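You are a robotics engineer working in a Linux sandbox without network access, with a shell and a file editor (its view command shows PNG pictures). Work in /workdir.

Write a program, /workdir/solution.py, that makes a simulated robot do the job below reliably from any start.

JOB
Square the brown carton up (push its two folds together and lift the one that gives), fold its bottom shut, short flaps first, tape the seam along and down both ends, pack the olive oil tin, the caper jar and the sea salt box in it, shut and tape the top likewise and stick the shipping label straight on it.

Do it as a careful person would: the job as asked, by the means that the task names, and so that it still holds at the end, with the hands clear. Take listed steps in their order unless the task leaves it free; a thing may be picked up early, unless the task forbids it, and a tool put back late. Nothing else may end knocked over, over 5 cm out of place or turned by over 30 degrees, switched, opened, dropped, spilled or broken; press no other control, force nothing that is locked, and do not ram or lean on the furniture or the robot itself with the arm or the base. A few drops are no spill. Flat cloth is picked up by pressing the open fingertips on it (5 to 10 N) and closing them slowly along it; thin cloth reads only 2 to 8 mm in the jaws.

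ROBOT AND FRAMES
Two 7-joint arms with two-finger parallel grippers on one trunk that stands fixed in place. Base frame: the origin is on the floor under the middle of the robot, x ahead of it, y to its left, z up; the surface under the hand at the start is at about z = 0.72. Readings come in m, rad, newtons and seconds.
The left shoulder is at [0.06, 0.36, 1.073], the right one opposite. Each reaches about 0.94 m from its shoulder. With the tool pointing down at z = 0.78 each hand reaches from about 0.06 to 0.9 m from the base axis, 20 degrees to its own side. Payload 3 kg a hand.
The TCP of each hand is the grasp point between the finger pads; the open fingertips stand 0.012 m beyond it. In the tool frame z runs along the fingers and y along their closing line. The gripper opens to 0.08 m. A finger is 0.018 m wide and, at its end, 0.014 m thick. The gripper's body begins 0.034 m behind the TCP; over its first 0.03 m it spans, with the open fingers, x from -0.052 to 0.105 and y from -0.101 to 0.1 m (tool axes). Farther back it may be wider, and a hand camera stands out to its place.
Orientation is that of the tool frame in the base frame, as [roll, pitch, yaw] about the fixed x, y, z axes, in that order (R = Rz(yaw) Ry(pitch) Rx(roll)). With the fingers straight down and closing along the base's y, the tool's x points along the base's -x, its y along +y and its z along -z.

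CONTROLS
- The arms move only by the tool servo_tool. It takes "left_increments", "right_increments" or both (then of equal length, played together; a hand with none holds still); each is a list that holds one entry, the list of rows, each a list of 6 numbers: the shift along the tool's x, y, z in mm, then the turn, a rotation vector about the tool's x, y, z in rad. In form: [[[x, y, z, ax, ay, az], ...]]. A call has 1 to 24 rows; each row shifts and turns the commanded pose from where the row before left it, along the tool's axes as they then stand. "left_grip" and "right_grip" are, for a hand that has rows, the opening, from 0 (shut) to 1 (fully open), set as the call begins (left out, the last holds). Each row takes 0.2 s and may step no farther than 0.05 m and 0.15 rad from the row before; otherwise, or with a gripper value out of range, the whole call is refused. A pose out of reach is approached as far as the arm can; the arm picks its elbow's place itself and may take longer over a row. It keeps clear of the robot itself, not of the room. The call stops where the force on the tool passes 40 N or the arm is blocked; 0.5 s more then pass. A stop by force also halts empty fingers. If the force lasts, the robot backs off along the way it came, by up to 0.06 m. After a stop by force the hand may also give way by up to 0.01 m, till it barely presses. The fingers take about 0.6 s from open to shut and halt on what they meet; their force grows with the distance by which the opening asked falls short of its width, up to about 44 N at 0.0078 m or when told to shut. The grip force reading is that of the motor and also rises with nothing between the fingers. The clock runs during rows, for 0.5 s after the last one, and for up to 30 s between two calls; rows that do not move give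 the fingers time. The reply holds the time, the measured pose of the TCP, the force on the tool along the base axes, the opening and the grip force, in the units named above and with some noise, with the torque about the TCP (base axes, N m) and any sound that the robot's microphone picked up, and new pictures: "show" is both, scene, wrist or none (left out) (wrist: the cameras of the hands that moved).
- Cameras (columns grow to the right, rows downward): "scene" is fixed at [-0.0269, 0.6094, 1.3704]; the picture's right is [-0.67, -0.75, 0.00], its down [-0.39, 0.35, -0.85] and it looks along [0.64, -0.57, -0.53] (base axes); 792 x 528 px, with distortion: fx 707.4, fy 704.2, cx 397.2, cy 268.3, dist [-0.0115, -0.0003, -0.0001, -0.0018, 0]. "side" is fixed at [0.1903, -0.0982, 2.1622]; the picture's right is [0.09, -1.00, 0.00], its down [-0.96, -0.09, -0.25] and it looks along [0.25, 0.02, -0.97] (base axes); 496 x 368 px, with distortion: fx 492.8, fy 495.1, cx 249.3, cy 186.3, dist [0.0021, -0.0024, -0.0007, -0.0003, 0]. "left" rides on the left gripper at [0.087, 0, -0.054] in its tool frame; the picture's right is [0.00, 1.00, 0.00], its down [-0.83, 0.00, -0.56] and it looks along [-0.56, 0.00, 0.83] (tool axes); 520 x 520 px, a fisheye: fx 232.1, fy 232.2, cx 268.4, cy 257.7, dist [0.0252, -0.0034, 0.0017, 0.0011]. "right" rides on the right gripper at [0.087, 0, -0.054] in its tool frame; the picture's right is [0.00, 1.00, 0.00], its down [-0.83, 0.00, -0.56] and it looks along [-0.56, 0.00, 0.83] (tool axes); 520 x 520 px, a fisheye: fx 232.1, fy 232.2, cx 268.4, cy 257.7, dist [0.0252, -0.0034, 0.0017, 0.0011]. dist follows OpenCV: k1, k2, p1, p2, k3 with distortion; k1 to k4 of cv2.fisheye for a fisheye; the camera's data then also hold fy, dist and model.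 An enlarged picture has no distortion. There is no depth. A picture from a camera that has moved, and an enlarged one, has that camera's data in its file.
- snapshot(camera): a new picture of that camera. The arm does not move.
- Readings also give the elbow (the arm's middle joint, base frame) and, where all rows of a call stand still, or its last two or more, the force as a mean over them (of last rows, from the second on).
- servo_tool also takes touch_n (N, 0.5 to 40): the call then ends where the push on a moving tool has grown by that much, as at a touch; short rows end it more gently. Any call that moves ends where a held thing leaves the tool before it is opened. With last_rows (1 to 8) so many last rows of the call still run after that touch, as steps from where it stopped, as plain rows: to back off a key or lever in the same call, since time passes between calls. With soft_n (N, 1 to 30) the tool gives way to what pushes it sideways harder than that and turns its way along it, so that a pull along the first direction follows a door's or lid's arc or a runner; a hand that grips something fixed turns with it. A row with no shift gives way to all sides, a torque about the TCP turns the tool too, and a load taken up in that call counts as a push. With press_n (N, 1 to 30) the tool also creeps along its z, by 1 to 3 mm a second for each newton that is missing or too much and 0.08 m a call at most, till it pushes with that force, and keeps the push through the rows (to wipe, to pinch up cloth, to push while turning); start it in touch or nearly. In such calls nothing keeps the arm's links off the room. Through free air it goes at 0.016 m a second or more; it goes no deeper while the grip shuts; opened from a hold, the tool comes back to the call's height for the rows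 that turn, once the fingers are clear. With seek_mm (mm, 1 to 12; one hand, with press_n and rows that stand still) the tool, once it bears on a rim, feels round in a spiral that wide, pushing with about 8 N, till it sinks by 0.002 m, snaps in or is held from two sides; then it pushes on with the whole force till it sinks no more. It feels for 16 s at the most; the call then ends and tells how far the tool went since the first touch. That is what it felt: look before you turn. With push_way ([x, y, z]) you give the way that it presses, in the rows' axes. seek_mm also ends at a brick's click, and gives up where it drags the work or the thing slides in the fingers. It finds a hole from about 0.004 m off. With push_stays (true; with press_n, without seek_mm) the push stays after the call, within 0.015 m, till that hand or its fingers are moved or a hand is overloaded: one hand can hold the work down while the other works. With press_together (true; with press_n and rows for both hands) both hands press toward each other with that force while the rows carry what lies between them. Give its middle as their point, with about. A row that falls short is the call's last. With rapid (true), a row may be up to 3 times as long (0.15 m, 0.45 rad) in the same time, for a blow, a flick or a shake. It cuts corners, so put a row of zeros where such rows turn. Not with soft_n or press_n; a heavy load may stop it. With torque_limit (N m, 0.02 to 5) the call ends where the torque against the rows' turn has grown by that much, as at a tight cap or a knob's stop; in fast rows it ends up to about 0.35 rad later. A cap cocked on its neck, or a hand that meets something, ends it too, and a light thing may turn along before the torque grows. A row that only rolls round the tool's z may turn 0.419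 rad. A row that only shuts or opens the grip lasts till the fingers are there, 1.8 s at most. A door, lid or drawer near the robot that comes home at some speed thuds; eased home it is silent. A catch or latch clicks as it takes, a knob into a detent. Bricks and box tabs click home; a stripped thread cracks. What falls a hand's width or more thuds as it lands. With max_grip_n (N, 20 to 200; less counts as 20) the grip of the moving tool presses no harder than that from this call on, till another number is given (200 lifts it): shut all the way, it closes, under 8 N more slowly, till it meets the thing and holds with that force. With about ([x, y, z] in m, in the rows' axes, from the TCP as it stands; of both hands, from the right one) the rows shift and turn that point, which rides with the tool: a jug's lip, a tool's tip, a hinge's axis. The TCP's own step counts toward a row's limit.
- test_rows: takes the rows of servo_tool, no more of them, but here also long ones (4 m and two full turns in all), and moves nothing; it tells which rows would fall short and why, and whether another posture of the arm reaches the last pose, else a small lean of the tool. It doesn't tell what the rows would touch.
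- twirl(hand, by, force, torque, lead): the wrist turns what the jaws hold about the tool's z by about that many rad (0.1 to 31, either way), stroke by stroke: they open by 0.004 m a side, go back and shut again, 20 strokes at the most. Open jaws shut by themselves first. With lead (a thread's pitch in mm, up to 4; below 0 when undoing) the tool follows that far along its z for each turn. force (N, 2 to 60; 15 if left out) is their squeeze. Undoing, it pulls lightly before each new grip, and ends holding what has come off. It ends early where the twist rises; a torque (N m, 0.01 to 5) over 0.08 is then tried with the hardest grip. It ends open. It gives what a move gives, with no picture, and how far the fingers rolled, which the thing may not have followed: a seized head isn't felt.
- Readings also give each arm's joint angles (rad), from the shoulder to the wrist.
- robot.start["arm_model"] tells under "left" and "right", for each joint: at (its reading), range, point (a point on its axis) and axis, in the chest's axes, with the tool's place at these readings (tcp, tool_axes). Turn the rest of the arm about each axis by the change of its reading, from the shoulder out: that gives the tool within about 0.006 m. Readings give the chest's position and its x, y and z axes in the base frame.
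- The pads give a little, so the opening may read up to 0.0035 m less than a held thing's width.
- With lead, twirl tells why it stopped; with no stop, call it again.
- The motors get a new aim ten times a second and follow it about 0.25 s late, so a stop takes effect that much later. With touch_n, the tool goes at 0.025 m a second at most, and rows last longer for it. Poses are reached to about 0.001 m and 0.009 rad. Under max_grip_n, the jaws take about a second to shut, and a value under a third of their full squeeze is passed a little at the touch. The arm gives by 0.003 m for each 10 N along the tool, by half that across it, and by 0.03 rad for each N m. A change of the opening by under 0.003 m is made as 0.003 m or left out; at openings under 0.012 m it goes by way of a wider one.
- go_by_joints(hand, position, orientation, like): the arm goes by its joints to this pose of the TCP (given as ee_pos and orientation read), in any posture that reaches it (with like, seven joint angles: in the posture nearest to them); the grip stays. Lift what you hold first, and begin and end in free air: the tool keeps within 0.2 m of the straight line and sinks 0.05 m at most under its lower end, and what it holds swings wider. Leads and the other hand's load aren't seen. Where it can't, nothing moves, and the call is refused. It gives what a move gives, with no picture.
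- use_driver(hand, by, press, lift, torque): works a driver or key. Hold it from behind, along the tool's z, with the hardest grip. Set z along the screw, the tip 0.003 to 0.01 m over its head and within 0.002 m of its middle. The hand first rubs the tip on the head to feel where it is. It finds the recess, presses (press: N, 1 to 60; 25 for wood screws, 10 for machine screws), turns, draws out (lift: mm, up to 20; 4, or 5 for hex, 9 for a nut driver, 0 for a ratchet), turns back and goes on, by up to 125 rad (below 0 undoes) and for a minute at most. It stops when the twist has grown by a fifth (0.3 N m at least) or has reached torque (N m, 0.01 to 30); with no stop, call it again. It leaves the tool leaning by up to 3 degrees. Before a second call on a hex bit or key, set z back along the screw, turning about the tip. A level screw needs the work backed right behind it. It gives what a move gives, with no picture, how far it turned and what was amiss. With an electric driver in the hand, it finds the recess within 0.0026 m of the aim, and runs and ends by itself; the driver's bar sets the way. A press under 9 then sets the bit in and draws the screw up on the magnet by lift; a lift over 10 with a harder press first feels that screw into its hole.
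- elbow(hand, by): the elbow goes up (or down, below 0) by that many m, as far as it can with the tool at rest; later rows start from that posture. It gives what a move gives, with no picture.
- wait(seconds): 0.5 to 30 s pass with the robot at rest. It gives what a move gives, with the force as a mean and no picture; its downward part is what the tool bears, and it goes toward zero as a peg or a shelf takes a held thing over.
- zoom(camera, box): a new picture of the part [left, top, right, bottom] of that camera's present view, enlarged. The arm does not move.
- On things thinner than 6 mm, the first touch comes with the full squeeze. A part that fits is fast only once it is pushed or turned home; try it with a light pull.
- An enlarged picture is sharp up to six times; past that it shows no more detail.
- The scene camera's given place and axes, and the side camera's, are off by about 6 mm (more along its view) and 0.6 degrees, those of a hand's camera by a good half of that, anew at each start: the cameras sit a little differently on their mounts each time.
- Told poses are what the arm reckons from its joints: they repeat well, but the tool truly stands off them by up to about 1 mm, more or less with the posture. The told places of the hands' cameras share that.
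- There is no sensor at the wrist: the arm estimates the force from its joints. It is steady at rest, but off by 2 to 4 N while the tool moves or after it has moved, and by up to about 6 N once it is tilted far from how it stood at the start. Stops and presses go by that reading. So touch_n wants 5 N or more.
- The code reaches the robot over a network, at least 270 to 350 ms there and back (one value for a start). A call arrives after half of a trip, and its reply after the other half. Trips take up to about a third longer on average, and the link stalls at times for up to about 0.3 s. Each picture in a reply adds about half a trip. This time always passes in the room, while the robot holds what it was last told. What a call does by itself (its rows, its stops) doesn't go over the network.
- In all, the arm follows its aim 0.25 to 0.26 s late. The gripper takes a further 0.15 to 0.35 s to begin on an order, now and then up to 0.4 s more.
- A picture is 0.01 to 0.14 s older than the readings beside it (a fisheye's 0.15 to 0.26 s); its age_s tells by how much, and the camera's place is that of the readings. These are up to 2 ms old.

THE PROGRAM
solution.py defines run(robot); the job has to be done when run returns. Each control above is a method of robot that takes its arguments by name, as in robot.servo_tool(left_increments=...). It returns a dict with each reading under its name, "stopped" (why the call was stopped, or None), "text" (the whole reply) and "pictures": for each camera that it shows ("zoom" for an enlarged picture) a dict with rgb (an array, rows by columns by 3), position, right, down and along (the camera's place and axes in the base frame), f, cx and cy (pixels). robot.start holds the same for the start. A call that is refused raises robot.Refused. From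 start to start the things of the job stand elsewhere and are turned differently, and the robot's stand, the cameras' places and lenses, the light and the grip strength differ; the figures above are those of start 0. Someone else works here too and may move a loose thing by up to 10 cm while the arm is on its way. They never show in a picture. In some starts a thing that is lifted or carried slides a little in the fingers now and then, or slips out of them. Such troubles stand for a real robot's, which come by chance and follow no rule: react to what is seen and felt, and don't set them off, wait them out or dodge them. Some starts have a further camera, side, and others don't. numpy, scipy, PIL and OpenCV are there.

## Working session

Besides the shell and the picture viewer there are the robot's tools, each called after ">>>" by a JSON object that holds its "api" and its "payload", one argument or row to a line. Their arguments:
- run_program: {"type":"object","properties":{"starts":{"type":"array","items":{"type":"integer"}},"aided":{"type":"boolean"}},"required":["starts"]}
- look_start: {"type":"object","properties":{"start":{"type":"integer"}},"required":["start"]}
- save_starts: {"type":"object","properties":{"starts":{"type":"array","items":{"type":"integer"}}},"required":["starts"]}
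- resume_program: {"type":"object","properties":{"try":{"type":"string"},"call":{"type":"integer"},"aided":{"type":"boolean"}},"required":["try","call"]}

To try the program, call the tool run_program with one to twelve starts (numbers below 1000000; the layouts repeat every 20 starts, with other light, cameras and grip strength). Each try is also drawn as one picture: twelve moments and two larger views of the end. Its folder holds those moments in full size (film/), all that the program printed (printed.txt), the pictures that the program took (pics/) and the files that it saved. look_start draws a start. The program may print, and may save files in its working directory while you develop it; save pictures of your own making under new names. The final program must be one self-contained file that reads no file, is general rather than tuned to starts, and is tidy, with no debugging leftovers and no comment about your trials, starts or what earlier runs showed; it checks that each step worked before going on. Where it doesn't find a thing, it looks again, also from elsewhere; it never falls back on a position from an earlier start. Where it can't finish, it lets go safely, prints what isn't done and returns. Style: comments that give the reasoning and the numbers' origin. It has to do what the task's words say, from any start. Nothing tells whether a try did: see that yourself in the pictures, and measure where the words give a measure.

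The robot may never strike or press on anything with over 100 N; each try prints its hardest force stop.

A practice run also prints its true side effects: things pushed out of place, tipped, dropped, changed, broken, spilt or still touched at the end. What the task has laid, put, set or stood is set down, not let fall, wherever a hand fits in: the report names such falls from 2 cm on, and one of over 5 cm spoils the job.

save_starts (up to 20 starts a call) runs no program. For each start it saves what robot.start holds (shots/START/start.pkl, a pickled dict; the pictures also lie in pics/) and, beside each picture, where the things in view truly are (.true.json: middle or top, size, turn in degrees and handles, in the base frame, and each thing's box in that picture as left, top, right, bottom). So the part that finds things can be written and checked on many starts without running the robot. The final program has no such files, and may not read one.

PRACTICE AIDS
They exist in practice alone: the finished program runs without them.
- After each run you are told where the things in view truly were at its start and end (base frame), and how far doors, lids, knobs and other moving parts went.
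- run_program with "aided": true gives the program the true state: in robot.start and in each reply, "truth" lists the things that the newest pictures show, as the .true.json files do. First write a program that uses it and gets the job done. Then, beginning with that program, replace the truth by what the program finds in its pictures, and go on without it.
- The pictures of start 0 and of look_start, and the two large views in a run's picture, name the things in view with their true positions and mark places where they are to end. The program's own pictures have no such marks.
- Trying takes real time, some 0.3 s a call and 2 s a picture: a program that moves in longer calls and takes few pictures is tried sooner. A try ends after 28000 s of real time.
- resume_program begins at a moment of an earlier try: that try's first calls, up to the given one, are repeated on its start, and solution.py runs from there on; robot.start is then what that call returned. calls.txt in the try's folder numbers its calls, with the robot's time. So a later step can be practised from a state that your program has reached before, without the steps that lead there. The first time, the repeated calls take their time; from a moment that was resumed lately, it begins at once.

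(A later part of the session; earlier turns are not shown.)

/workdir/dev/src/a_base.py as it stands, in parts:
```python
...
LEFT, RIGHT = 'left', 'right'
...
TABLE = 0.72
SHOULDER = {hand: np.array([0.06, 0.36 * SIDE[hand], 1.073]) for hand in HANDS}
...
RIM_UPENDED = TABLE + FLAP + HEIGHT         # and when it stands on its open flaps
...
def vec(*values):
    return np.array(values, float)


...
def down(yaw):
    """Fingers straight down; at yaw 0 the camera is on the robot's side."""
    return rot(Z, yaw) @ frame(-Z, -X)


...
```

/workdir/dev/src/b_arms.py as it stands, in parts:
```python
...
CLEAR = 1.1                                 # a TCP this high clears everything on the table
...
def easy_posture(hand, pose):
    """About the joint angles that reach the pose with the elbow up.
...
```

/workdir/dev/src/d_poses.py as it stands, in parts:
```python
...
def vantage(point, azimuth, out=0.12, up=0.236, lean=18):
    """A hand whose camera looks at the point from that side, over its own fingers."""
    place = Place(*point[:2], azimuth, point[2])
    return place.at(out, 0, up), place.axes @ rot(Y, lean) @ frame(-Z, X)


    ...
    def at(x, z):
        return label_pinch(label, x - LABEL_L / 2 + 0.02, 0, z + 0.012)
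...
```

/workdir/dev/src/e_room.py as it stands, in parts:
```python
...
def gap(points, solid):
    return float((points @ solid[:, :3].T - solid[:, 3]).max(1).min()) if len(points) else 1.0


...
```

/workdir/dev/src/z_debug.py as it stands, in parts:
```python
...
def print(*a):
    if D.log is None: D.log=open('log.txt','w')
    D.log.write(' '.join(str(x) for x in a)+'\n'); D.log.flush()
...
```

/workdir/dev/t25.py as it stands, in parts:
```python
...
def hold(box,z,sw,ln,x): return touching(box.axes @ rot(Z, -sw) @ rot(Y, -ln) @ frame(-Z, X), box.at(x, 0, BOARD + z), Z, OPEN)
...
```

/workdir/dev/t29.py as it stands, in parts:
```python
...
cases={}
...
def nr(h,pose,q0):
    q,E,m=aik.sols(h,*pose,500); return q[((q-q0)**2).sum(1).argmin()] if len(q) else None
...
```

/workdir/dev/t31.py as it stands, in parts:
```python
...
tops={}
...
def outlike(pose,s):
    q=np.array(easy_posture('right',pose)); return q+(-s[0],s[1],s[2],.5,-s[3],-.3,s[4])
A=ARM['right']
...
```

```bash
cd /workdir/dev; sed -n 84,122p src/e_room.py; cat src/z_debug.py; cat B G Q M sub.py
```

```text
        foot, left, right = self.leaflet or (self.front + 0.4, self.left - 0.25, self.right)
        return {
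            'leaflet': np.array([(*slope, slope @ vec(foot, 0, TABLE)), (*Y, left), (*-Y, -right), (*Z, TABLE + 0.265)]),
            # The feeder, with the label that juts out of it.
            'feeder': prism(self.label.shifted(0.0275, 0), 0.0595, 0.06, LABEL_Z),
            'label': np.vstack([prism(self.label, LABEL_L / 2, LABEL_W / 2, LABEL_Z), (*-Z, 0.003 - LABEL_Z)]),
            'roll': prism(self.gun.shifted(*GUN_ROLL[:2]), 0.055, 0.055, TABLE + 0.058, 8),
            'handle': prism(self.gun, 0.065, 0.012, TABLE + 0.046),
            'nose': prism(self.gun.shifted(0.2, -0.015, -30), 0.045, 0.02, TABLE + 0.058),
            # On the next table low lids lie from 0.055 m beyond the edge on, and tall pots from 0.125 m.
            'lids': np.array([(*-Y, -self.left - 0.055), (*Z, TABLE + 0.026)]),
            'pots': np.array([(*-Y, -self.left - 0.125), (*Z, TABLE + 0.1)]),
            **{name: good_solid(name, place) for name, place in self.goods.items()}}

    @staticmethod
    def gaps(points, solids):
        low = points[points[:, 2] < TABLE + 0.13]
        return {name: gap(points if name == 'leaflet' else low, solid) for name, solid in solids.items()}

    def choose(self, options, skip=(), extra=None, dearer=1.0, later=None):
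        """The best of (cost, choice, points) options, where points is a function; returns a Plan.

        Goods may be in the way at a price, since they can be set aside. later
        tells what a choice will cost in later steps.
        """
        solids = {name: solid for name, solid in {**self.solids(), **(extra or {})}.items() if name not in skip}
        prices = {name: price * dearer for name, price in PRICES.items() if name not in self.stuck}
        best = Plan(None, [], None, 50.0)
        for cost, choice, points in sorted(options, key=lambda option: option[0]):
            if cost >= best.cost:
                break
            points, blocking = points(), []
            for name, room in self.gaps(points, solids).items():
                price = prices.get(name, math.inf) + max(0.004 - room, 0) / 0.01
                if price < nearness(room):
                    blocking.append(name)
                cost += min(price, nearness(room))
            if cost < best.cost and later:
                cost += later(choice)

# ================================================================ DEV ONLY
import sys, json, pickle, base64, traceback, time, zlib
np.set_printoptions(precision=1, suppress=True, linewidth=200)
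class D: log=None; n=0; truth={}; first={}; pics=0; last=[]; t0=0
def print(*a):
    if D.log is None: D.log=open('log.txt','w')
    D.log.write(' '.join(str(x) for x in a)+'\n'); D.log.flush()
def fm(v,k=0): return '('+','.join(f'{x:.{k}f}' for x in v)+')'
def fp(p): return 'None' if p is None else ('(%.0f,%.0f,%.1f)'%(p.origin[0]*1000,p.origin[1]*1000,p.yaw) if isinstance(p,Place) else str(p))
def enc(o):
    if isinstance(o,(Place,Eye,Room)): return {'__c':type(o).__name__,**{k:enc(v) for k,v in vars(o).items()}}
    if isinstance(o,dict): return {k:enc(v) for k,v in o.items()}
    if type(o) in (list,tuple): return type(o)(enc(v) for v in o)
    if isinstance(o,np.ndarray) and o.size>3000: return o.astype(np.float16)
    return o
def dec(o):
    if isinstance(o,dict) and '__c' in o:
        x=object.__new__(globals()[o['__c']]); vars(x).update({k:dec(v) for k,v in o.items() if k!='__c'}); return x
    if isinstance(o,dict): return {k:dec(v) for k,v in o.items()}
    if type(o) in (list,tuple): return type(o)(dec(v) for v in o)
    if isinstance(o,np.ndarray) and o.dtype==np.float16: return o.astype(float)
    return o
_call=Arms.call
def call(self,control,**kw):
    D.n+=1
    try: r=_call(self,control,**kw)
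    except Trouble as t: D.n-=1; print('  REFUSED',str(t)[:200]); raise
    for t in r.get('truth',[]) or []: D.truth[t['name']]=t
    ex=[l for l in r['text'].split('\n') if l and not l.startswith(('clock','left_','right_','chest','camera','picture')) and 'joints allow' not in l and 'every row' not in l]
    if control in('snapshot','zoom'): ex=[l for l in ex if l.startswith('heard')]
    ex=[l for l in ex if set(l[6:].replace(',',' ').split())!={'rip'}]
    if ex: print(f'  #{D.n}',control[:5],' | '.join(ex)[:260])
    if 'left_ee_pos' in r:
        with open('q.txt','a') as f:
            f.write(f"{D.n} {r['clock']:.0f} {control[:5]} "+' '.join(f"{h[0].upper()}{fm(np.array(r[h+'_ee_pos'])*1000)} F{fm(r[h+'_contact_force'])} o{r[h+'_opening']*1000:.1f} q{fm(r[h+'_joint angles'],1)}" for h in HANDS)+'\n')
        for h in HANDS:
            if np.linalg.norm(r[h+'_contact_force'])>26: print(f'  #{D.n} FORCE',h,fm(r[h+'_contact_force']))
    return r
Arms.call=call
_view=Job.view
def view(self,hand):
    old=D.truth; D.truth={}
    v=_view(self,hand); name=f'v{D.n:03d}{hand[0]}'; v.name=name; v.truth=D.truth; D.truth={**old,**D.truth}
    cv2.imwrite(name+'.png',v.picture['rgb'][...,::-1])
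    json.dump({**{k:np.asarray(x).tolist() for k,x in v.picture.items() if k!='rgb'},'hand':hand,'mount':v.eye.mount.tolist(),'cast':v.eye.cast.tolist(),'level':v.eye.table_level,'truth':v.truth},open(name+'.json','w'))
    for n,t in v.truth.items():
        if n in (*GOODS,'red tape gun','brown carton') and 'centre' in t:
            if n in D.first and math.dist(D.first[n],t['centre'])>0.006 and n!='brown carton': print(f'  #{D.n} moved {n} {fm(np.array(D.first[n])*1000)}->{fm(np.array(t["centre"])*1000)} yaw{t["yaw"]} tilt{t["tilt"]}')
            D.first[n]=t['centre']
    return v
Job.view=view
def carton_error(blocks,yaw,T,lying):
    walls=blocks[::3]; mid=walls[:,0]+walls[:,1:].sum(1)/2; es=[]
    for n in ('brown carton','brown carton back wall','brown carton left wall','brown carton right wall'):
        if n in T:
            d=mid-T[n]['centre']; es.append(d[np.argmin(np.linalg.norm(d,axis=1))])
    s='e'+fm(np.mean(es,0)*1000,1)+'max%.1f'%(np.linalg.norm(es,axis=1).max()*1000) if es else ''
    if 'brown carton' in T: s+=' dyaw%.1f'%wrap(yaw-T['brown carton']['yaw'],period=90)
    return s+' '+' '.join(''.join(w[0] if w!='back' else 'k' for w in k.split()[2:])+f"={T[k]['now']:.0f}" for k in sorted(T) if 'now' in T[k] and 'carton' in k and abs(T[k]['now'])>2.5 and 'back wall' not in k and 'right wall' not in k)
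_locate=Job.locate
def locate(self,posture,guess,views):
    numbers,agree=_locate(self,posture,guess,views); T={k:t for v in views for k,t in v.truth.items()}
    with open('fits.txt','a') as f: f.write(json.dumps([[k for k,p in POSTURES.items() if p is posture][0],list(guess),[v.name for v in views],list(numbers),agree])+'\n')
    print(f'  #{D.n} see {fp(Place(*numbers[:3]))} d{fm((numbers-guess)[:2]*1000)} {fm(numbers[3:])} a{agree:.2f}',carton_error(posture.model(numbers),numbers[2],T,False))
    return numbers,agree
Job.locate=locate
def thing_error(p,n):
    t=D.truth.get(n)
    if not p or not t or 'centre' not in t: return ''
    off={'red tape gun':('handles',7,0),'shipping label':('centre',0,90)}.get(n,('centre',0,0)); c=t[off[0]]; c=c[0] if off[0]=='handles' else c
    e=Place(c[0],c[1],t['yaw']+off[2]).local(p.origin)*1000
    return 'e(%.1f,%.1f,%.1f)'%(e[0]-off[1]+5.5*(n==TIN),e[1],0 if n==JAR else wrap(p.yaw-t['yaw']-off[2],period=360 if n in(TIN,'red tape gun') else 180))
def logged(name,thing=None):
    f=globals()[name]
    def g(*a,**k):
        t=time.process_time(); r=f(*a,**k); t=time.process_time()-t
        if isinstance(r,Plan): print(f'  {name} {fp(r.choice)} {r.blocking or ""} {t:.1f}s')
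        else: n=thing or a[0]; print(f'  {name} {n[-3:]} {fp(r)}',thing_error(r,n))
        return r
    g.__name__=name; globals()[name]=g
for _n in [n for n in globals() if n.startswith('plan_')]+['find_good']: logged(_n)
_refit=refit
def refit(model,place,tint,a,b):
    ag=fit(model,place.numbers,(0.005,0.005,4),[b],tint); r=_refit(model,place,tint,a,b); n='red tape gun' if tint=='red' else tint if isinstance(tint,str) else SALT; print('  refit',b.name,fp(r),thing_error(r,n),'a%.2f d%.1f'%(ag[1],Place(*ag[0]).apart(place)*1000)); return r
logged('find_gun','red tape gun'); logged('find_label','shipping label')
_cover=tape_cover
def tape_cover(box,views):
    r=_cover(box,views); print('  tape',fm(r,3),views[0].name); return r
_bare=bare_share
_check=Job.check_carton
def check_carton(self,*hands):
    global fit
    f=fit
    def g(model,guess,spread,views,*a,**k):
        n,agree=f(model,guess,spread,views,*a,**k); print('  hover',views[0].name,fm((n-guess)[:2]*1000,1),'%.1f a%.2f b%.2f'%(n[2]-guess[2],agree,_bare(model(guess),views))); return n,agree
    fit=g
    try: _check(self,*hands)
    finally: fit=f
Job.check_carton=check_carton
_lot=Job.label_on_top
def label_on_top(self):
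    l=_lot(self); t=D.truth.get('shipping label',{})
    print('  label',l and (fm(self.box.local(l.origin)[:2]*1000,1),round(wrap(l.yaw-self.box.yaw,period=180),1)),t and 'true '+fm(self.box.local(t['centre'])*1000,1)+' %.0f tilt %s'%(wrap(t['yaw']+90-self.box.yaw,period=180),t['tilt'])); return l
Job.label_on_top=label_on_top
def gun_state(job,tag):
    t=[t for t in job.arms.call('snapshot',camera='scene').get('truth',[]) or [] if t['name']=='red tape gun']
    if t and 'handles' in t[0]:
        p,R=job.arms.pose(RIGHT); A=R@GUN_GRASP[1].T; o=p-A@GUN_GRASP[0]; r=job.arms.reading
        print('  gun',tag,'handle',fm(A.T@(t[0]['handles'][0]-o)*1000-(7,0,0),1),'centre',fm(A.T@(t[0]['centre']-o)*1000,1),'ff%.0f o%.1f'%(r['right_finger_force'],r['right_opening']*1000))
_roll=Job.roll_tape
def roll_tape(self):
    gun_state(self,'lifted')
    try: _roll(self)
    finally: gun_state(self,'after')
Job.roll_tape=roll_tape
_do=Job.let_go
def let_go(self):
    D.pics+=1; print(f'  TROUBLE{D.pics} #{D.n}',''.join(f'{f.name}:{f.lineno} ' for f in traceback.extract_tb(sys.exc_info()[2])[1:]))
    for c in ('scene',*HANDS):
        r=self.arms.call('snapshot',camera=c); cv2.imwrite(f'y{D.pics}_{c}.png',r['pictures'][c]['rgb'][...,::-1])
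    _do(self)
Job.let_go=let_go
def run(robot):
    job=Job(robot); first=0
    if 'RESUME' in globals():
        S=pickle.loads(zlib.decompress(base64.b64decode(RESUME))); first=S['k']; D.n+=S['n']; vars(job).update(dec(S['job'])); job.arms.aim=S['aim']
        if 9<=first<=11: job.see_carton()
    try:
        for k,(name,step) in enumerate(job.steps()):
            if k<first: continue
            if k>=globals().get('LAST',99): break
            pickle.dump(dict(k=k,n=D.n,aim=job.arms.aim,job=enc({a:v for a,v in vars(job).items() if a not in('arms','clouds','last_views')})),open(f'state{k}.pkl','wb'))
            print(f"[{k}] {name} #{D.n} t{job.arms.reading['clock']:.0f}")
            job.do(name,step)
            if k==0:
                print('  cal',carton_error(job.carton_blocks(),job.box.yaw,D.truth,True),[fm(e.mount*1000,1) for e in job.eyes.values()],fp(job.box))
        print('DONE',f"t{job.arms.reading['clock']:.0f}")
    except Exception as e:
        print('FAILED',f'#{D.n}',repr(e)[:300]); print(''.join(f'{f.name}:{f.lineno} ' for f in traceback.extract_tb(e.__traceback__)))
        for c in ('scene',*HANDS): cv2.imwrite(f'z_{c}.png',robot.snapshot(camera=c)['pictures'][c]['rgb'][...,::-1])
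#!/usr/bin/env python3
"""B [run_dir_prefix stage] [last=N] [extra.py]: build the debug solution.py (optionally resuming at a stage)"""
import sys,glob,pickle,base64,zlib,os
src=''.join(open(f).read() for f in sorted(glob.glob('/workdir/dev/src/[a-fz]_*.py')))
a=[x for x in sys.argv[1:] if not x.startswith('last=') and not x.endswith('.py')]
for x in sys.argv[1:]:
    if x.startswith('last='): src+=f'\nLAST={x[5:]}\n'
    if x.endswith('.py'): src+='\n'+open('/workdir/dev/'+x).read()
if a:
    d=glob.glob(f'/workdir/runs/{a[0]}*')[0]; raw=open(f'{d}/state{a[1]}.pkl','rb').read()
    src+=f'\nRESUME={base64.b64encode(zlib.compress(raw))!r}\n'; print('resume',os.path.basename(d),'call',pickle.loads(raw)['n'])
compile(src,'s','exec'); open('/workdir/solution.py','w').write(src)
#!/usr/bin/env python3
"""G run [starts..] [-s stage] : condensed logs (only troubles and unusual lines)"""
import sys,glob,re
a=sys.argv[1:]; run=a[0]; ks=a[1:]
for d in sorted(glob.glob(f'/workdir/runs/{int(run):03d}_*'),key=lambda d:int(d.split('start')[1])):
    if ks and d.split('start')[1] not in ks: continue
    print('==',d[14:]); stage=''; seen=set()
    for l in open(d+'/log.txt'):
        l=l.rstrip()
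        if l.startswith('['): stage=l.split(']')[0]+'] '+l.split()[-2]; continue
        if re.match(r'\s+(#\d+ see|hover|find_|plan_|cal |refit)',l):
            m=re.search(r'hover.* a([\d.]+)',l)
            if not (m and float(m.group(1))<0.45) and 'None' not in l: continue
        if re.search(r'heard: (rip|snap|,| )*$',l) or 'test_' in l: continue
        key=re.sub(r'[-\d.#]+','',l)
        if key in seen and 'tape (' not in l and 'moved' not in l: continue
        seen.add(key)
        if stage: print(stage); stage=''
        print(l[:200])
#!/usr/bin/env python3
"""Q run start from to [L|R]: readings"""
import sys,re
r,s,a,b=sys.argv[1:5]; h=sys.argv[5] if len(sys.argv)>5 else 'L'
for l in open(f'/workdir/runs/{int(r):03d}_start{s}/q.txt'):
    n=int(l.split()[0])
    if int(a)<=n<=int(b):
        head,rest=l.split(' L(',1); L,R=rest.split(' R(')
        print(head,'('+(L if h=='L' else R).strip())
#!/usr/bin/env python3
"""M cols width names... : montage of pictures of the last run -> /tmp/a.jpg"""
import sys,glob,cv2,numpy as np,os,re
ds=sorted(glob.glob('/workdir/runs/*'),key=lambda d:int(os.path.basename(d).split('_')[0]))
d=ds[-1]; a=sys.argv[1:]
if a[0].startswith('@'): r,_,k=a[0][1:].partition('_'); d=[x for x in ds if int(os.path.basename(x).split('_')[0])==int(r) and (not k or x.endswith('start'+k))][0]; a=a[1:]
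n,w=int(a[0]),int(a[1]); fs=[]
for p in a[2:]: fs+=sorted(glob.glob(os.path.join(d,p+'.png')))
ims=[]
for f in fs:
    i=cv2.imread(f); i=cv2.resize(i,(w,int(w*i.shape[0]/i.shape[1])),interpolation=cv2.INTER_AREA)
    cv2.putText(i,os.path.basename(f)[:-4],(4,16),0,0.5,(0,255,255),1,cv2.LINE_AA); ims.append(i)
rows=[]
for k in range(0,len(ims),n):
    r=ims[k:k+n]; h=max(i.shape[0] for i in r)
    r=np.hstack([np.pad(i,((0,h-i.shape[0]),(0,0),(0,0))) for i in r]); rows.append(np.pad(r,((0,0),(0,n*w-r.shape[1]),(0,0))))
cv2.imwrite('/tmp/a.jpg',np.vstack(rows),[1,90])
def sub(f,a,b,n=1):
    f='/workdir/dev/src/'+{'a':'a_base','b':'b_arms','c':'c_vision','d':'d_poses','e':'e_room','f':'f_job','z':'z_debug'}[f]+'.py'
    s=open(f).read(); assert a in s,(f,a); assert n==0 or s.count(a)==1,(s.count(a),a); open(f,'w').write(s.replace(a,b))
def between(f,a,b,new):
    f='/workdir/dev/src/'+{'a':'a_base','b':'b_arms','c':'c_vision','d':'d_poses','e':'e_room','f':'f_job','z':'z_debug'}[f]+'.py'
    s=open(f).read(); assert s.count(a)==1,(s.count(a),a); i=s.index(a); j=s.index(b,i) if b else len(s); open(f,'w').write(s[:i]+new+s[j:])
```

```bash
cd /workdir/dev; cat t31.py; cat t28.py | head -60; diff src_bak4/d_poses.py src/d_poses.py; diff src_bak4/f_job.py src/f_job.py | head -150
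```

```text
from t29 import *
import sys
tops={}
for d in sorted(glob.glob('../runs/07[046]_*')):
    m=re.findall(r'plan_top \((\d+),(-?\d+),([\d.]+)\)',open(d+'/log.txt').read())
    if m: tops[int(d.split('start')[1])]=Place(int(m[-1][0])/1e3,int(m[-1][1])/1e3,float(m[-1][2]),RIM_UPRIGHT)
def outlike(pose,s):
    q=np.array(easy_posture('right',pose)); return q+(-s[0],s[1],s[2],.5,-s[3],-.3,s[4])
A=ARM['right']
def episode(a):
    k,top,s,ln=a; box,gun=cases[k]; box=tops[k] if top else box; r=ROLLER_R
    P=holding((gun.origin,gun.axes),GUN_GRASP); ql=nr('left',hold(box,-0.008,48,ln,-0.04),np.array([1,.5,0,1.9,-1.3,.6,-1.2]))
    cart=dots(standing_carton(box.origin[2],0)(vec(*box.numbers,0,90,90,90,90)),0.015)
    near_=gun.at(0.08,0); bearing=math.degrees(math.atan2(*(SHOULDER[RIGHT]-near_)[1::-1])); V=vantage(vec(*near_[:2],TABLE),bearing,0.06,0.24,0)
    q=nr('right',V,outlike(V,s)); G=lambda *a: holding(gun_at(box,*a),GUN_GRASP); wall=-END-r
    P0=moved(G(.06,.11,-10),-box.y*.1); EX=moved(G(-END,.08,0),-box.y*.2)
    parts={'pick':[raised(P,z) for z in (.2,.1,.05,0,.1,.2,.3)],
      'far':route('right',raised(P,.3),P0)+[G(END+.01,.07,-12),G(END+r+.012,.02,-18),G(END+r+.012,-.04,-25),G(END+r-.009,-.004,-25),G(END+.004,r+.005,-20),G(.05,r,-5)],
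      'near':[G(-.04,r,15),G(.01-END,r,30),G(wall,.002,54),G(wall,-.006,72),G(wall,-.05,72),G(wall,-.05,40),G(-END-.03,-.05,40),G(-END-.04,.05,30),EX],
      'put':route('right',EX,raised(P,.36))+[raised(P,z) for z in (.3,.2,.1,.05,0,.1,.2,.35)]}
    out=[]; keep=[q]
    for n,ps in parts.items():
        qs=track('right',q,ps); q=qs[-1]; err=max(np.linalg.norm(A.fk(x)[0]-p[0]) for x,p in zip(qs,ps))
        gp=min(min(aik.gap(ql,x)[0] if n in('pick','far') else 1,min(g(cart,c) for m,c in aik.caps('right',x).items() if m in('cheek','strut')),aik.selfgap('right',x)[0]) for x in qs)
        mg=np.array([A.margin(x) for x in qs]); out+=[gp*1000,mg.min()*100 if err<.002 else -1,mg.min(0).argmin()+1]; keep.append(qs[{'pick':3,'far':-4,'near':4,'put':-4}[n]])
    return out,keep
if __name__=='__main__':
  ks=sorted(cases); print(' '*12,*[f'{k:3d}' for k in ks])
  with Pool(8) as p:
    for s in eval(sys.argv[1]):
      for top in (0,1):
        R=p.map(episode,[(k,top,s,42) for k in ks]); r=np.array([x[0] for x in R]); print(s,'top' if top else 'bottom',*[x.round(1) for x in R[4][1]])
        for i,n in enumerate(('pick','far','near','put')):
            print(f'{n:5} gap   ',*[f'{x:3.0f}' for x in r[:,3*i]]); print('      margin',*[f'{x:3.0f}' for x in r[:,3*i+1]],' j',''.join('%d'%x for x in r[:,3*i+2]))
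from t25 import *
import re
from kin import ARM
def track(h,q,poses,null=0.0):
    a=ARM[h]; out=[]; p0,R0=a.fk(q)[:2]
    for p,R in poses:
        rv=Rotation.from_matrix(R0.T@R).as_rotvec(); n=int(max(np.linalg.norm(p-p0)/0.006,np.linalg.norm(rv)/0.03))+1
        for j in range(1,n+1): q,e=a.ik(p0+(p-p0)*j/n,R0@Rotation.from_rotvec(rv*j/n).as_matrix(),q,12,null)
        out.append(q); p0,R0=p,R
    return out
if __name__=='__main__':
  for r,k in ((76,4),(74,8),(76,10),(76,12),(74,0),(76,19),(76,16)):
    d=f'../runs/0{r}_start{k}'; log=open(d+'/log.txt').read()
    m=re.search(r'\[5\].*?refit v\d+r.*?refit v(\d+)r \((\d+),(-?\d+),(-?[\d.]+)\)',log,re.S); n=int(m[1]); gun=Place(int(m[2])/1e3,int(m[3])/1e3,float(m[4]),GUN_Z)
    Q={int(l.split()[0]):np.array(eval(re.findall(r'q(\([^)]*\))',l)[1])) for l in open(d+'/q.txt')}
    P=holding((gun.origin,gun.axes),GUN_GRASP); q=near('right',raised(P,0.2),Q[n-4])
    o=track('right',q,[raised(P,0.11),P,raised(P,0.3)])
    print(k,'start',q.round(1),'\n   sim',*[x.round(1) for x in o],'\n   log',Q[n-3],Q[n+2],Q.get(n+5))
    if k in(4,19):
        q,E,mg=aik.sols('right',*P,60)
        for qq,e in zip(q,E):
            if qq[1]>0 and e[2]>1.2: print('     ',qq.round(1),e.round(2),(gun.local(aik.caps('right',qq)['cheek'][1])*1000).round())
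144c144
<     return touching(box.axes @ rot(Z, -48) @ rot(Y, -42) @ frame(-Z, X), box.at(-0.04, 0, BOARD + z), Z, OPEN)
---
>     return touching(box.axes @ rot(Z, -58) @ rot(Y, -40) @ frame(-Z, X), box.at(-0.043, 0, BOARD + z), Z, OPEN)
20c20
<         self.room = self.posture = self.box = self.shape = None
---
>         self.room = self.posture = self.box = self.shape = self.last_views = None
77c77
<         """Pictures of a point from the left and from the right."""
---
>         """Pictures of a point from the left and from the right; the hand that is over it makes way first."""
79c79
<         for hand in hands:
---
>         for hand in sorted(hands, key=lambda hand: math.dist(self.arms.aim[hand][0][:2], point[:2])):
122a123
>         self.last_views = views
230c231
<         self.put_back = lambda: self.put(name, good_grip(name, place, *grip[:2], 0, packing), 1.0)
---
>         self.put_back = lambda: self.put_on_table(name, good_grip(name, place, *grip[:2], 0, packing), CARRY)
241,242c242,246
<     def put(self, name, pose, height, way=Z):
<         """Carry a good over at that height and set it down along way; if it has slid in the fingers, it touches early."""
---
>     def put(self, name, way, height, early):
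>         """Carry a good over at that height and set it down along way.
> 
>         If it has slid in the fingers it touches before the way's end, but by no more than early.
>         """
244d247
<         above = moved(pose, way * 0.05)
247c250,253
<         arms.go(left=raised(above, height - above[0][2]), step=0.03, turn=0.1)
---
>         arms.go(left=raised(way[0], height - way[0][0][2]), step=0.03, turn=0.1)
>         self.check_held(name)
>         arms.move(left=way[0], step=0.015, touch_n=12)
>         arms.move(left=way[1:], step=CREEP, turn=0.03, touch_n=10)
249,251c255,258
<         arms.move(left=above, step=0.015)
<         arms.move(left=pose, step=CREEP, touch_n=10)
<         pose, self.put_back = arms.aim[LEFT], None
---
>         if arms.pose(LEFT)[0][2] > way[-1][0][2] + early:
>             arms.move(left=way[0], step=0.01)
>             raise Trouble(f'the {name} met something on its way down')
>         self.put_back = None
253c260
<         arms.move(left=moved(pose, way * 0.04), step=0.01)
---
>         arms.move(left=way[0], step=0.01)
255a263,265
>     def put_on_table(self, name, pose, height, early=math.inf):
>         self.put(name, [raised(pose, 0.05), raised(pose, 0.001)], height, early)
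> 
264c274
<             self.put(name, raised(good_grip(name, spot, *grip[:2], 0, False), 0.001), TABLE + 0.2)
---
>             self.put_on_table(name, good_grip(name, spot, *grip[:2], 0, False), TABLE + 0.2, 0.016)
269,270c279,281
<         room, packing = self.room, PACKING[name]
<         if name in room.goods:
---
>         room = self.room
>         # On a second try it may be in the carton already.
>         if not lies_in(name, self.box, self.last_views):
282,289c293,299
<             # A tin that goes in spout first is longer by the spout on that side.
<             x = packing.x - 0.012 * (name == TIN and plan.choice[0] == 0)
<             pose = top_grip(self.box.shifted(x, 0), packing.z, packing.put_lean)
<             self.put(name, pose, CARRY, -pose[1][:, 2])
<         was = room.goods.pop(name, None)
<         if not lies_in(name, self.box, self.see_carton()):
<             room.goods[name] = was or self.box
<             raise Trouble(f'the {name} is not in the carton')
---
>             box = self.box
>             self.put(name, [top_grip(box.shifted(x, 0), TABLE + z, lean) for x, z, lean in PACKING[name].way], CARRY, 0.014)
>             # A wall may hide it, but it was held down to the floor, so it is in there unless the carton was elsewhere.
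>             views = self.see_carton()
>             if self.box.apart(box) > 0.02 and not lies_in(name, self.box, views):
>                 raise Trouble(f'the {name} is not in the carton')
>         del room.goods[name]
617c627
<         arms.go(right=[moved(gun(0.06, 0.11, -10), -box.y * 0.1), gun(END + 0.02, 0.08, -15), gun(END + 0.03, 0.02, -25)],
---
>         arms.go(right=[moved(gun(0.06, 0.11, -10), -box.y * 0.1), gun(END + 0.01, 0.07, -12), gun(END + r + 0.012, 0.02, -18)],
```

```bash
cd /workdir/dev; cat aik.py; cat p5.py
```

```text
"""analytic IK (all postures) + capsule model, physical Franka conventions inside; q in reading conventions outside"""
from kin import *
print=builtins.print
SH={'right':A(0.06,-0.36,1.073),'left':A(0.06,0.36,1.073)}
def nrm(v): return v/np.linalg.norm(v,axis=-1,keepdims=True)
def dot(a,b): return (a*b).sum(-1)
def ang(a,b,ax): return np.arctan2(dot(np.cross(a,b),ax),dot(a,b))
LIM=ARM['right'].lim
L1=np.hypot(.316,.0825); L2=np.hypot(.384,.0825); B1=np.arctan2(.0825,.316); B2=np.arctan2(.0825,.384)
def sols(h,p,R,n=90):
    sg=1 if h=='right' else -1; lim=ARM[h].lim
    q7=np.linspace(lim[6,0],lim[6,1],n); z=R[:,2]; S=SH[h]
    th=-sg*q7
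    x6=(-R[:,0])*np.cos(th)[:,None]+np.cross(z,-R[:,0])*np.sin(th)[:,None]   # from wrist point to flange axis
    Pw=p-0.207*z-0.088*x6; a6=np.cross(x6,z)
    d=np.linalg.norm(Pw-S,axis=1); u=(Pw-S)/d[:,None]
    with np.errstate(invalid='ignore'):
        gw=np.arccos((d*d+L2*L2-L1*L1)/(2*d*L2)); gs=np.arccos((d*d+L1*L1-L2*L2)/(2*d*L1))
        g=gw+B2; up_=u-a6*dot(u,a6)[:,None]; m=np.linalg.norm(up_,axis=1); up_/=m[:,None]; e=np.arccos(np.cos(g)/m)
    out=[]
    for s in (1,-1):
        a5=up_*np.cos(e)[:,None]+s*np.cross(a6,up_)*np.sin(e)[:,None]
        v=-nrm(a5-u*dot(a5,u)[:,None]); a4=np.cross(v,u)
        t=gs+B1; a3=u*np.cos(t)[:,None]+v*np.sin(t)[:,None]; El=S+L1*(u*np.cos(gs)[:,None]+v*np.sin(gs)[:,None])
        q4=t+g; q6=ang(a5,np.broadcast_to(z,a5.shape),a6); q6=(q6+1.8)%(2*np.pi)-1.8; q5=ang(a4,a6,a5)
        for s2 in (1,-1):
            q2=s2*np.arccos(a3[:,2]); q1=np.arctan2(s2*a3[:,1],s2*a3[:,0]); a2=np.c_[-np.sin(q1),np.cos(q1),0*q1]; q3=ang(a2,a4,a3)
            q=np.c_[sg*q1,q2,sg*q3,q4,sg*q5,q6,q7]; out.append(np.c_[q,El])
    o=np.vstack(out); o=o[~np.isnan(o).any(1)]
    mg=np.minimum(o[:,:7]-lim[:,0],lim[:,1]-o[:,:7]).min(1)
    return o[mg>0,:7],o[mg>0,7:],mg[mg>0]
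def caps(h,q):
    p,R,P,W=ARM[h].fk(q); sg=1 if h=='right' else -1; S=SH[h]; a3=sg*W[2]; a4=W[3]; a5=sg*W[4]; a6=W[5]*sg; z=R[:,2]; w=P[4]; E=P[3]; x,y=R[:,0],R[:,1]
    f=p-0.207*z; bl=unit(-x+y) 
    return dict(base=(S-Z*0.3,S-Z*0.1,.075),sh=(S-W[1]*.06,S+W[1]*.06,.06),upper=(S+a3*.1,S+a3*.25,.06),elbow=(E-a4*.06,E+a4*.06,.06),fore=(w-a5*.33,w-a5*.22,.06),
      strut=(w-a5*.2+a6*.06,w-a5*.03+a6*.09,.038),cheek=(w-a6*.0,w+a6*.08,.055),l6=(f-z*.035,f+z*.09,.048),
      hand=(p-z*.07-y*.075,p-z*.07+y*.075,.035),cam=(p+x*.087-z*.054,p+x*.035-z*.115,.02))
def segd(a,b,c,d):
    t=np.linspace(0,1,12)[:,None]; P=a+(b-a)*t; v=d-c; s=np.clip((P-c)@v/(v@v),0,1)[:,None]; return np.linalg.norm(P-c-s*v,axis=1).min()
def gap(ql,qr):
    Lc,Rc=caps('left',ql),caps('right',qr)
    return min((segd(*a[:2],*b[:2])-a[2]-b[2],i+'/'+j) for i,a in Lc.items() for j,b in Rc.items())
def selfgap(h,q):
    c=caps(h,q); return min((segd(*c[i][:2],*c[j][:2])-c[i][2]-c[j][2],i+'/'+j) for i in ('cheek','l6','hand','cam') for j in ('base','sh','upper'))
def best(h,p,R):
    q,E,m=sols(h,p,R)
    if not len(q): return None,-1
    i=np.argmax(E[:,2]+np.minimum(m,0.25)*0.5-0.002*np.abs(q[:,[0,2,4]]).sum(1)); return q[i],m[i]
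if __name__=='__main__':
    for h in ARM:
        a=ARM[h]; p,R=a.fk(a.at)[:2]; q,E,m=sols(h,p,R,400); i=np.abs(q-a.at).sum(1).argmin(); print(q[i],a.at,len(q))
        q0=np.array([.3,.5,.4,2.2,.9,1.3,-.5]); p,R=a.fk(q0)[:2]; q,E,m=sols(h,p,R,400); i=np.abs(q-q0).sum(1).argmin(); print(q[i])
exec(open("p4.py").read().split("\nif __name__")[0])
class Dry(Job):
    def __init__(s,i): s.clouds=CL; s.room,flat=room_of(i); s.expect('lying',flat,[2]); s.log=f'{i:2d} '
    def cleared(s,planner,*a):
        room=s.room; room.stuck=set()
        while True:
            plan=planner(room,*a)
            if plan.choice is None: raise Trouble(planner.__name__)
            for n in plan.blocking:
                if not s.set_aside(n,plan.points): room.stuck.add(n); s.log+=f'[stuck {n[-3:]}]'; break
            else:
                g=min((v,k) for k,v in room.gaps(plan.points,room.solids()).items() if not(planner is plan_pick and k==a[0])) if plan.points is not None else (1,'')
                s.log+=planner.__name__[5:8]+(fp(plan.choice) if planner in(plan_squaring,plan_labelling,plan_pick) else '')+(f'<{g[1][-4:]}{g[0]*1000:.0f}>' if g[0]<0.01 else '')+' '
                return plan.choice
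    def set_aside(s,n,needed):
        grip=plan_pick(s.room,n,s.carton_solid(),False).choice
        spot=grip and plan_parking(s.room,n,grip,s.carton_solid(),needed,s.wanted,s.top).choice
        if spot: s.log+=f'[{n[-3:]}>{fp(spot)}]'; s.room.goods[n]=spot
        return spot
    def run(s):
        room=s.room; b=plan_bottom(room,CL); s.station=b.choice
        t=plan_top(room,CL); s.top=t.choice; s.wanted=np.vstack([b.points,t.points,plan_short_flaps(room,CL,s.station).points,plan_clamping(room,CL,s.station).points])
        g=s.cleared(plan_squaring,CL,s.box)
        if g.apart(s.box)>.001 or abs(g.yaw-s.box.yaw)>1: s.cleared(plan_sliding,s.box,g)
        s.expect('lying',g.shifted(0,-SQUARE_DRIFT),[59])
        s.expect('upended',s.cleared(plan_short_flaps,CL,s.station),[0]*5)
        s.expect('upended',s.cleared(plan_bottom,CL),[0,90,90,90,90])
        s.expect('upended',s.cleared(plan_clamping,CL,s.box),[0,90,90,90,90])
        s.expect('on end',s.cleared(plan_on_end,CL,s.box),[0]*4)
        s.top=s.cleared(plan_top,CL)
        for n in GOODS:
            if crowding(room,n,room.goods[n],s.top)>8 and not s.set_aside(n,sweep(CL.top,s.top)()): s.log+='(later '+n[-3:]+')'
        s.expect('upright',s.top,[0,0,-77,0,-77]); s.carton_solid=lambda:open_carton(s.top)
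        for n in GOODS:
            if plan_pick(room,n,s.carton_solid(),True).choice is None:
                if not s.set_aside(n,dots(s.carton_blocks())): raise Trouble('no pick '+n)
            s.cleared(plan_pick,n,s.carton_solid(),True); del room.goods[n]
        s.cleared(plan_labelling,CL,s.box)
if __name__=='__main__':
  for i in map(int,sys.argv[1:]):
    d=Dry(i); t=time.time()
    try: d.run()
    except Trouble as e: d.log+='FAIL '+str(e)
    print(d.log,'%.0fs'%(time.time()-t),flush=True)
```

```bash
cd /workdir/dev; cat > t32.py <<'EOF'
from t31 import *
s=(1.9,.8,1.9,1.0,.7)
for k in sorted(cases):
  o=[]
  for top in (0,1):
    box,gun=cases[k]; box=tops[k] if top else box
    ql=nr('left',hold(box,-0.008,48,42,-0.04),np.array([1,.5,0,1.9,-1.3,.6,-1.2]))
    V0=vantage(vec(*box.origin[:2],min(box.origin[2],RIM_UPENDED)),35-90); q0=nr('right',V0,np.array(easy_posture('right',V0)))
    near_=gun.at(0.08,0); bearing=math.degrees(math.atan2(*(SHOULDER[RIGHT]-near_)[1::-1])); V=vantage(vec(*near_[:2],TABLE),bearing,0.06,0.24,0)
    q1=nr('right',V,outlike(V,s))
    qs=[q0+(q1-q0)*t for t in np.linspace(0,1,21)]
    ps=np.array([A.fk(q)[0] for q in qs]); line=ps[0]+(ps[-1]-ps[0])*np.linspace(0,1,21)[:,None]
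    o.append('gap %3.0f (first %3.0f) minz %.3f dev %3.0f'%(min(aik.gap(ql,q)[0] for q in qs)*1000,aik.gap(ql,q0)[0]*1000,ps[:,2].min(),np.linalg.norm(ps-line,axis=1).max()*1000))
  print(k,*o,V[0].round(2),q1.round(1))
EOF
python t32.py
```

```text
0 gap  30 (first 153) minz 0.872 dev 166 gap  26 (first 166) minz 0.855 dev 159 [ 0.49 -0.37  0.96] [-1.8  0.7  1.8  2.5 -0.9  1.   0.6]
1 gap  38 (first 124) minz 0.874 dev 164 gap  62 (first 153) minz 0.854 dev 158 [ 0.47 -0.46  0.96] [-2.1  0.7  1.8  2.5 -0.9  1.   0.6]
2 gap  49 (first 159) minz 0.887 dev 143 gap  32 (first 176) minz 0.851 dev 159 [ 0.57 -0.39  0.96] [-1.5  0.8  1.6  2.3 -0.9  1.1  0.6]
3 gap  84 (first 120) minz 0.890 dev 138 gap  80 (first 115) minz 0.869 dev 137 [ 0.54 -0.51  0.96] [-1.8  0.8  1.6  2.3 -0.9  1.1  0.6]
4 gap  45 (first 147) minz 0.880 dev 153 gap  50 (first 142) minz 0.864 dev 147 [ 0.53 -0.38  0.96] [-1.7  0.7  1.7  2.4 -0.9  1.   0.6]
5 gap  54 (first 125) minz 0.877 dev 157 gap  56 (first 123) minz 0.864 dev 147 [ 0.49 -0.48  0.96] [-2.   0.7  1.7  2.5 -0.9  1.   0.6]
6 gap  19 (first 154) minz 0.867 dev 173 gap  32 (first 161) minz 0.857 dev 158 [ 0.48 -0.38  0.96] [-1.9  0.7  1.8  2.6 -0.9  1.   0.6]
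7 gap  49 (first 126) minz 0.862 dev 178 gap  22 (first 117) minz 0.860 dev 156 [ 0.43 -0.51  0.96] [-2.3  0.8  1.9  2.6 -0.9  1.   0.6]
8 gap -34 (first 133) minz 0.850 dev 201 gap  24 (first 141) minz 0.834 dev 191 [ 0.41 -0.41  0.96] [-2.2  0.9  2.   2.7 -0.9  1.1  0.7]
9 gap  86 (first 134) minz 0.875 dev 159 gap  76 (first 112) minz 0.861 dev 148 [ 0.45 -0.56  0.96] [-2.3  0.7  1.8  2.5 -0.9  1.   0.6]
10 gap -18 (first 137) minz 0.842 dev 217 gap  -2 (first 133) minz 0.823 dev 212 [ 0.38 -0.38  0.96] [-2.2  1.   2.1  2.8 -0.9  1.1  0.7]
11 gap  54 (first 123) minz 0.880 dev 154 gap  -2 (first 119) minz 0.806 dev 208 [ 0.49 -0.51  0.96] [-2.   0.7  1.7  2.4 -0.9  1.   0.6]
12 gap  -1 (first 133) minz 0.867 dev 176 gap   8 (first 138) minz 0.849 dev 169 [ 0.46 -0.41  0.96] [-2.   0.8  1.9  2.6 -0.9  1.   0.6]
13 gap  49 (first 119) minz 0.885 dev 148 gap  70 (first 139) minz 0.867 dev 142 [ 0.53 -0.42  0.96] [-1.7  0.7  1.7  2.4 -0.9  1.   0.6]
14 gap  -9 (first 126) minz 0.854 dev 194 gap  87 (first 131) minz 0.938 dev  77 [ 0.42 -0.46  0.96] [-2.3  0.8  2.   2.7 -0.9  1.1  0.7]
15 gap  12 (first 150) minz 0.818 dev 211 gap  33 (first 176) minz 0.831 dev 180 [ 0.56 -0.43  0.96] [-1.6  0.8  1.6  2.3 -0.9  1.1  0.6]
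16 gap  79 (first 124) minz 0.882 dev 147 gap  60 (first 109) minz 0.873 dev 135 [ 0.5  -0.56  0.96] [-2.   0.7  1.6  2.4 -0.9  1.1  0.6]
17 gap  22 (first 127) minz 0.860 dev 184 gap  39 (first 126) minz 0.845 dev 172 [ 0.42 -0.5   0.96] [-2.3  0.8  1.9  2.6 -0.9  1.   0.7]
18 gap  -5 (first 124) minz 0.857 dev 189 gap  45 (first 130) minz 0.838 dev 181 [ 0.42 -0.46  0.96] [-2.3  0.8  2.   2.7 -0.9  1.1  0.7]
19 gap  39 (first 155) minz 0.882 dev 151 gap  77 (first 152) minz 0.882 dev 127 [ 0.53 -0.47  0.96] [-1.8  0.7  1.6  2.4 -0.9  1.1  0.6]
```

```bash
cd /workdir/dev; cat > t32.py <<'EOF'
from t31 import *
OUT=np.array((-1.9,.8,1.9,.5,-1,-.3,.7))
def seg(q0,q1,ql):
    qs=[q0+(q1-q0)*t for t in np.linspace(0,1,21)]
    ps=np.array([A.fk(q)[0] for q in qs]); line=ps[0]+(ps[-1]-ps[0])*np.linspace(0,1,21)[:,None]
    return '| g%3.0f s%3.0f d%3.0f'%(min(aik.gap(ql,q)[0] for q in qs)*1000,(min(ps[0,2],ps[-1,2])-ps[:,2].min())*1000,np.linalg.norm(ps-line,axis=1).max()*1000)
import sys
PK=(vec(0.45,-0.65,CLEAR),down(20))
for mode in eval(sys.argv[1]):
 print(mode)
 for k in (0,2,8,10,11,12,14,15,16):
  o=[]
  for top in (0,1):
    box,gun=cases[k]; box=tops[k] if top else box
    ql=nr('left',hold(box,-0.008,48,42,-0.04),np.array([1,.5,0,1.9,-1.3,.6,-1.2]))
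    V0=vantage(vec(*box.origin[:2],min(box.origin[2],RIM_UPENDED)),35-90); q=nr('right',V0,np.array(easy_posture('right',V0)))
    near_=gun.at(0.08,0); bearing=math.degrees(math.atan2(*(SHOULDER[RIGHT]-near_)[1::-1])); V=vantage(vec(*near_[:2],TABLE),bearing,0.06,0.24,0)
    for w,sh in mode:
        P={'P':PK,'V':V}[w]; q1=nr('right',P,np.array(easy_posture('right',P))+OUT*sh); o.append(seg(q,q1,ql)); q=q1
        if k==0 and not top: print('   ',q.round(1))
    o.append('   ')
  print('%2d'%k,*o)
EOF
python t32.py "[(('P',1),('V',1)),(('P',.5),('P',1),('V',1)),(('P',.6),('V',1)),(('P',0),('P',1),('V',1))]"
```

```text
(('P', 1), ('V', 1))
    [-2.4  0.7  2.   2.2 -0.7  1.3 -0.5]
    [-1.8  0.7  1.8  2.5 -0.9  1.   0.6]
 0 | g125 s152 d166 | g 90 s  0 d 30     | g136 s136 d160 | g115 s  0 d 30    
 2 | g126 s149 d162 | g 88 s  0 d 29     | g144 s153 d177 | g121 s  0 d 29    
 8 | g 99 s151 d165 | g 34 s  0 d 21     | g117 s138 d165 | g148 s  0 d 21    
10 | g109 s154 d169 | g 48 s  0 d 25     | g106 s142 d170 | g118 s  0 d 25    
11 | g 88 s150 d163 | g122 s  0 d 13     | g 92 s194 d224 | g109 s  0 d 13    
12 | g102 s148 d161 | g 62 s  0 d 23     | g108 s135 d159 | g104 s  0 d 23    
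14 | g 90 s151 d164 | g 58 s  0 d 16     | g131 s 29 d 50 | g104 s  0 d 16    
15 | g115 s221 d233 | g 83 s  0 d 23     | g137 s173 d198 | g129 s  0 d 23    
16 | g 88 s151 d164 | g123 s  0 d 10     | g 76 s127 d151 | g 98 s  0 d 10    
(('P', 0.5), ('P', 1), ('V', 1))
    [-1.3 -0.3  0.6  2.2  0.2  1.1 -1.1]
    [-2.4  0.7  2.   2.2 -0.7  1.3 -0.5]
    [-1.8  0.7  1.8  2.5 -0.9  1.   0.6]
 0 | g125 s  0 d 49 | g138 s126 d130 | g 90 s  0 d 30     | g136 s  0 d 50 | g148 s126 d130 | g115 s  0 d 30    
 2 | g125 s  0 d 40 | g132 s126 d130 | g 88 s  0 d 29     | g144 s  0 d 43 | g151 s126 d130 | g121 s  0 d 29    
 8 | g 99 s  0 d 38 | g106 s126 d130 | g 34 s  0 d 21     | g117 s  0 d 60 | g135 s126 d130 | g148 s  0 d 21    
10 | g109 s  0 d 53 | g124 s126 d130 | g 48 s  0 d 25     | g106 s  0 d 62 | g126 s126 d130 | g118 s  0 d 25    
11 | g 88 s  0 d 33 | g 92 s126 d130 | g122 s  0 d 13     | g 99 s  0 d 28 | g101 s126 d130 | g109 s  0 d 13    
12 | g103 s  0 d 38 | g109 s126 d130 | g 62 s  0 d 23     | g108 s  0 d 39 | g115 s126 d130 | g104 s  0 d 23    
14 | g 90 s  0 d 33 | g 95 s126 d130 | g 58 s  0 d 16     | g131 s  3 d 36 | g132 s126 d130 | g104 s  0 d 16    
15 | g136 s  0 d 37 | g140 s126 d130 | g 83 s  0 d 23     | g142 s  0 d 40 | g148 s126 d130 | g129 s  0 d 23    
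16 | g 88 s  0 d 33 | g 93 s126 d130 | g123 s  0 d 10     | g 76 s  0 d 21 | g 76 s126 d130 | g 98 s  0 d 10    
(('P', 0.6), ('V', 1))
    [-2.4  0.7  2.   2.2 -0.7  1.3 -0.5]
    [-1.8  0.7  1.8  2.5 -0.9  1.   0.6]
 0 | g125 s147 d162 | g 90 s  0 d 30     | g136 s131 d156 | g115 s  0 d 30    
 2 | g125 s144 d157 | g 88 s  0 d 29     | g144 s147 d171 | g121 s  0 d 29    
 8 | g 99 s147 d160 | g 34 s  0 d 21     | g117 s134 d161 | g148 s  0 d 21    
10 | g109 s149 d164 | g 48 s  0 d 24     | g106 s138 d165 | g118 s  0 d 24    
11 | g 88 s145 d158 | g122 s  0 d 13     | g 99 s187 d216 | g109 s  0 d 13    
12 | g103 s143 d157 | g 62 s  0 d 23     | g108 s130 d154 | g104 s  0 d 23    
14 | g 90 s146 d159 | g 58 s  0 d 16     | g131 s 29 d 50 | g104 s  0 d 16    
15 | g120 s213 d225 | g 83 s  0 d 23     | g142 s167 d191 | g129 s  0 d 23    
16 | g 88 s146 d159 | g123 s  0 d 11     | g 76 s123 d146 | g 98 s  0 d 11    
(('P', 0), ('P', 1), ('V', 1))
    [-0.6 -0.2 -0.   2.2 -0.   1.1 -1. ]
    [-2.4  0.7  2.   2.2 -0.7  1.3 -0.5]
    [-1.8  0.7  1.8  2.5 -0.9  1.   0.6]
 0 | g126 s  0 d 49 | g125 s166 d171 | g 90 s  0 d 30     | g137 s  0 d 48 | g136 s166 d171 | g115 s  0 d 30    
 2 | g128 s  0 d 39 | g125 s166 d171 | g 88 s  0 d 29     | g146 s  0 d 40 | g144 s166 d171 | g121 s  0 d 29    
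 8 | g102 s  0 d 37 | g 99 s166 d171 | g 34 s  0 d 21     | g117 s  0 d 59 | g117 s166 d171 | g148 s  0 d 21    
10 | g109 s  0 d 52 | g109 s166 d171 | g 48 s  0 d 25     | g106 s  0 d 60 | g106 s166 d171 | g118 s  0 d 25    
11 | g 93 s  0 d 32 | g 88 s166 d171 | g122 s  0 d 13     | g109 s  2 d 24 | g 99 s166 d171 | g109 s  0 d 13    
12 | g105 s  0 d 37 | g103 s166 d171 | g 62 s  0 d 23     | g110 s  0 d 37 | g108 s166 d171 | g104 s  0 d 23    
14 | g 95 s  0 d 32 | g 90 s166 d171 | g 58 s  0 d 16     | g128 s  4 d 34 | g128 s166 d171 | g104 s  0 d 16    
15 | g140 s  0 d 38 | g135 s166 d171 | g 83 s  0 d 23     | g145 s  0 d 36 | g142 s166 d171 | g129 s  0 d 23    
16 | g 93 s  0 d 32 | g 88 s166 d171 | g123 s  0 d 10     | g 87 s  0 d 19 | g 76 s166 d171 | g 98 s  0 d 10    
```

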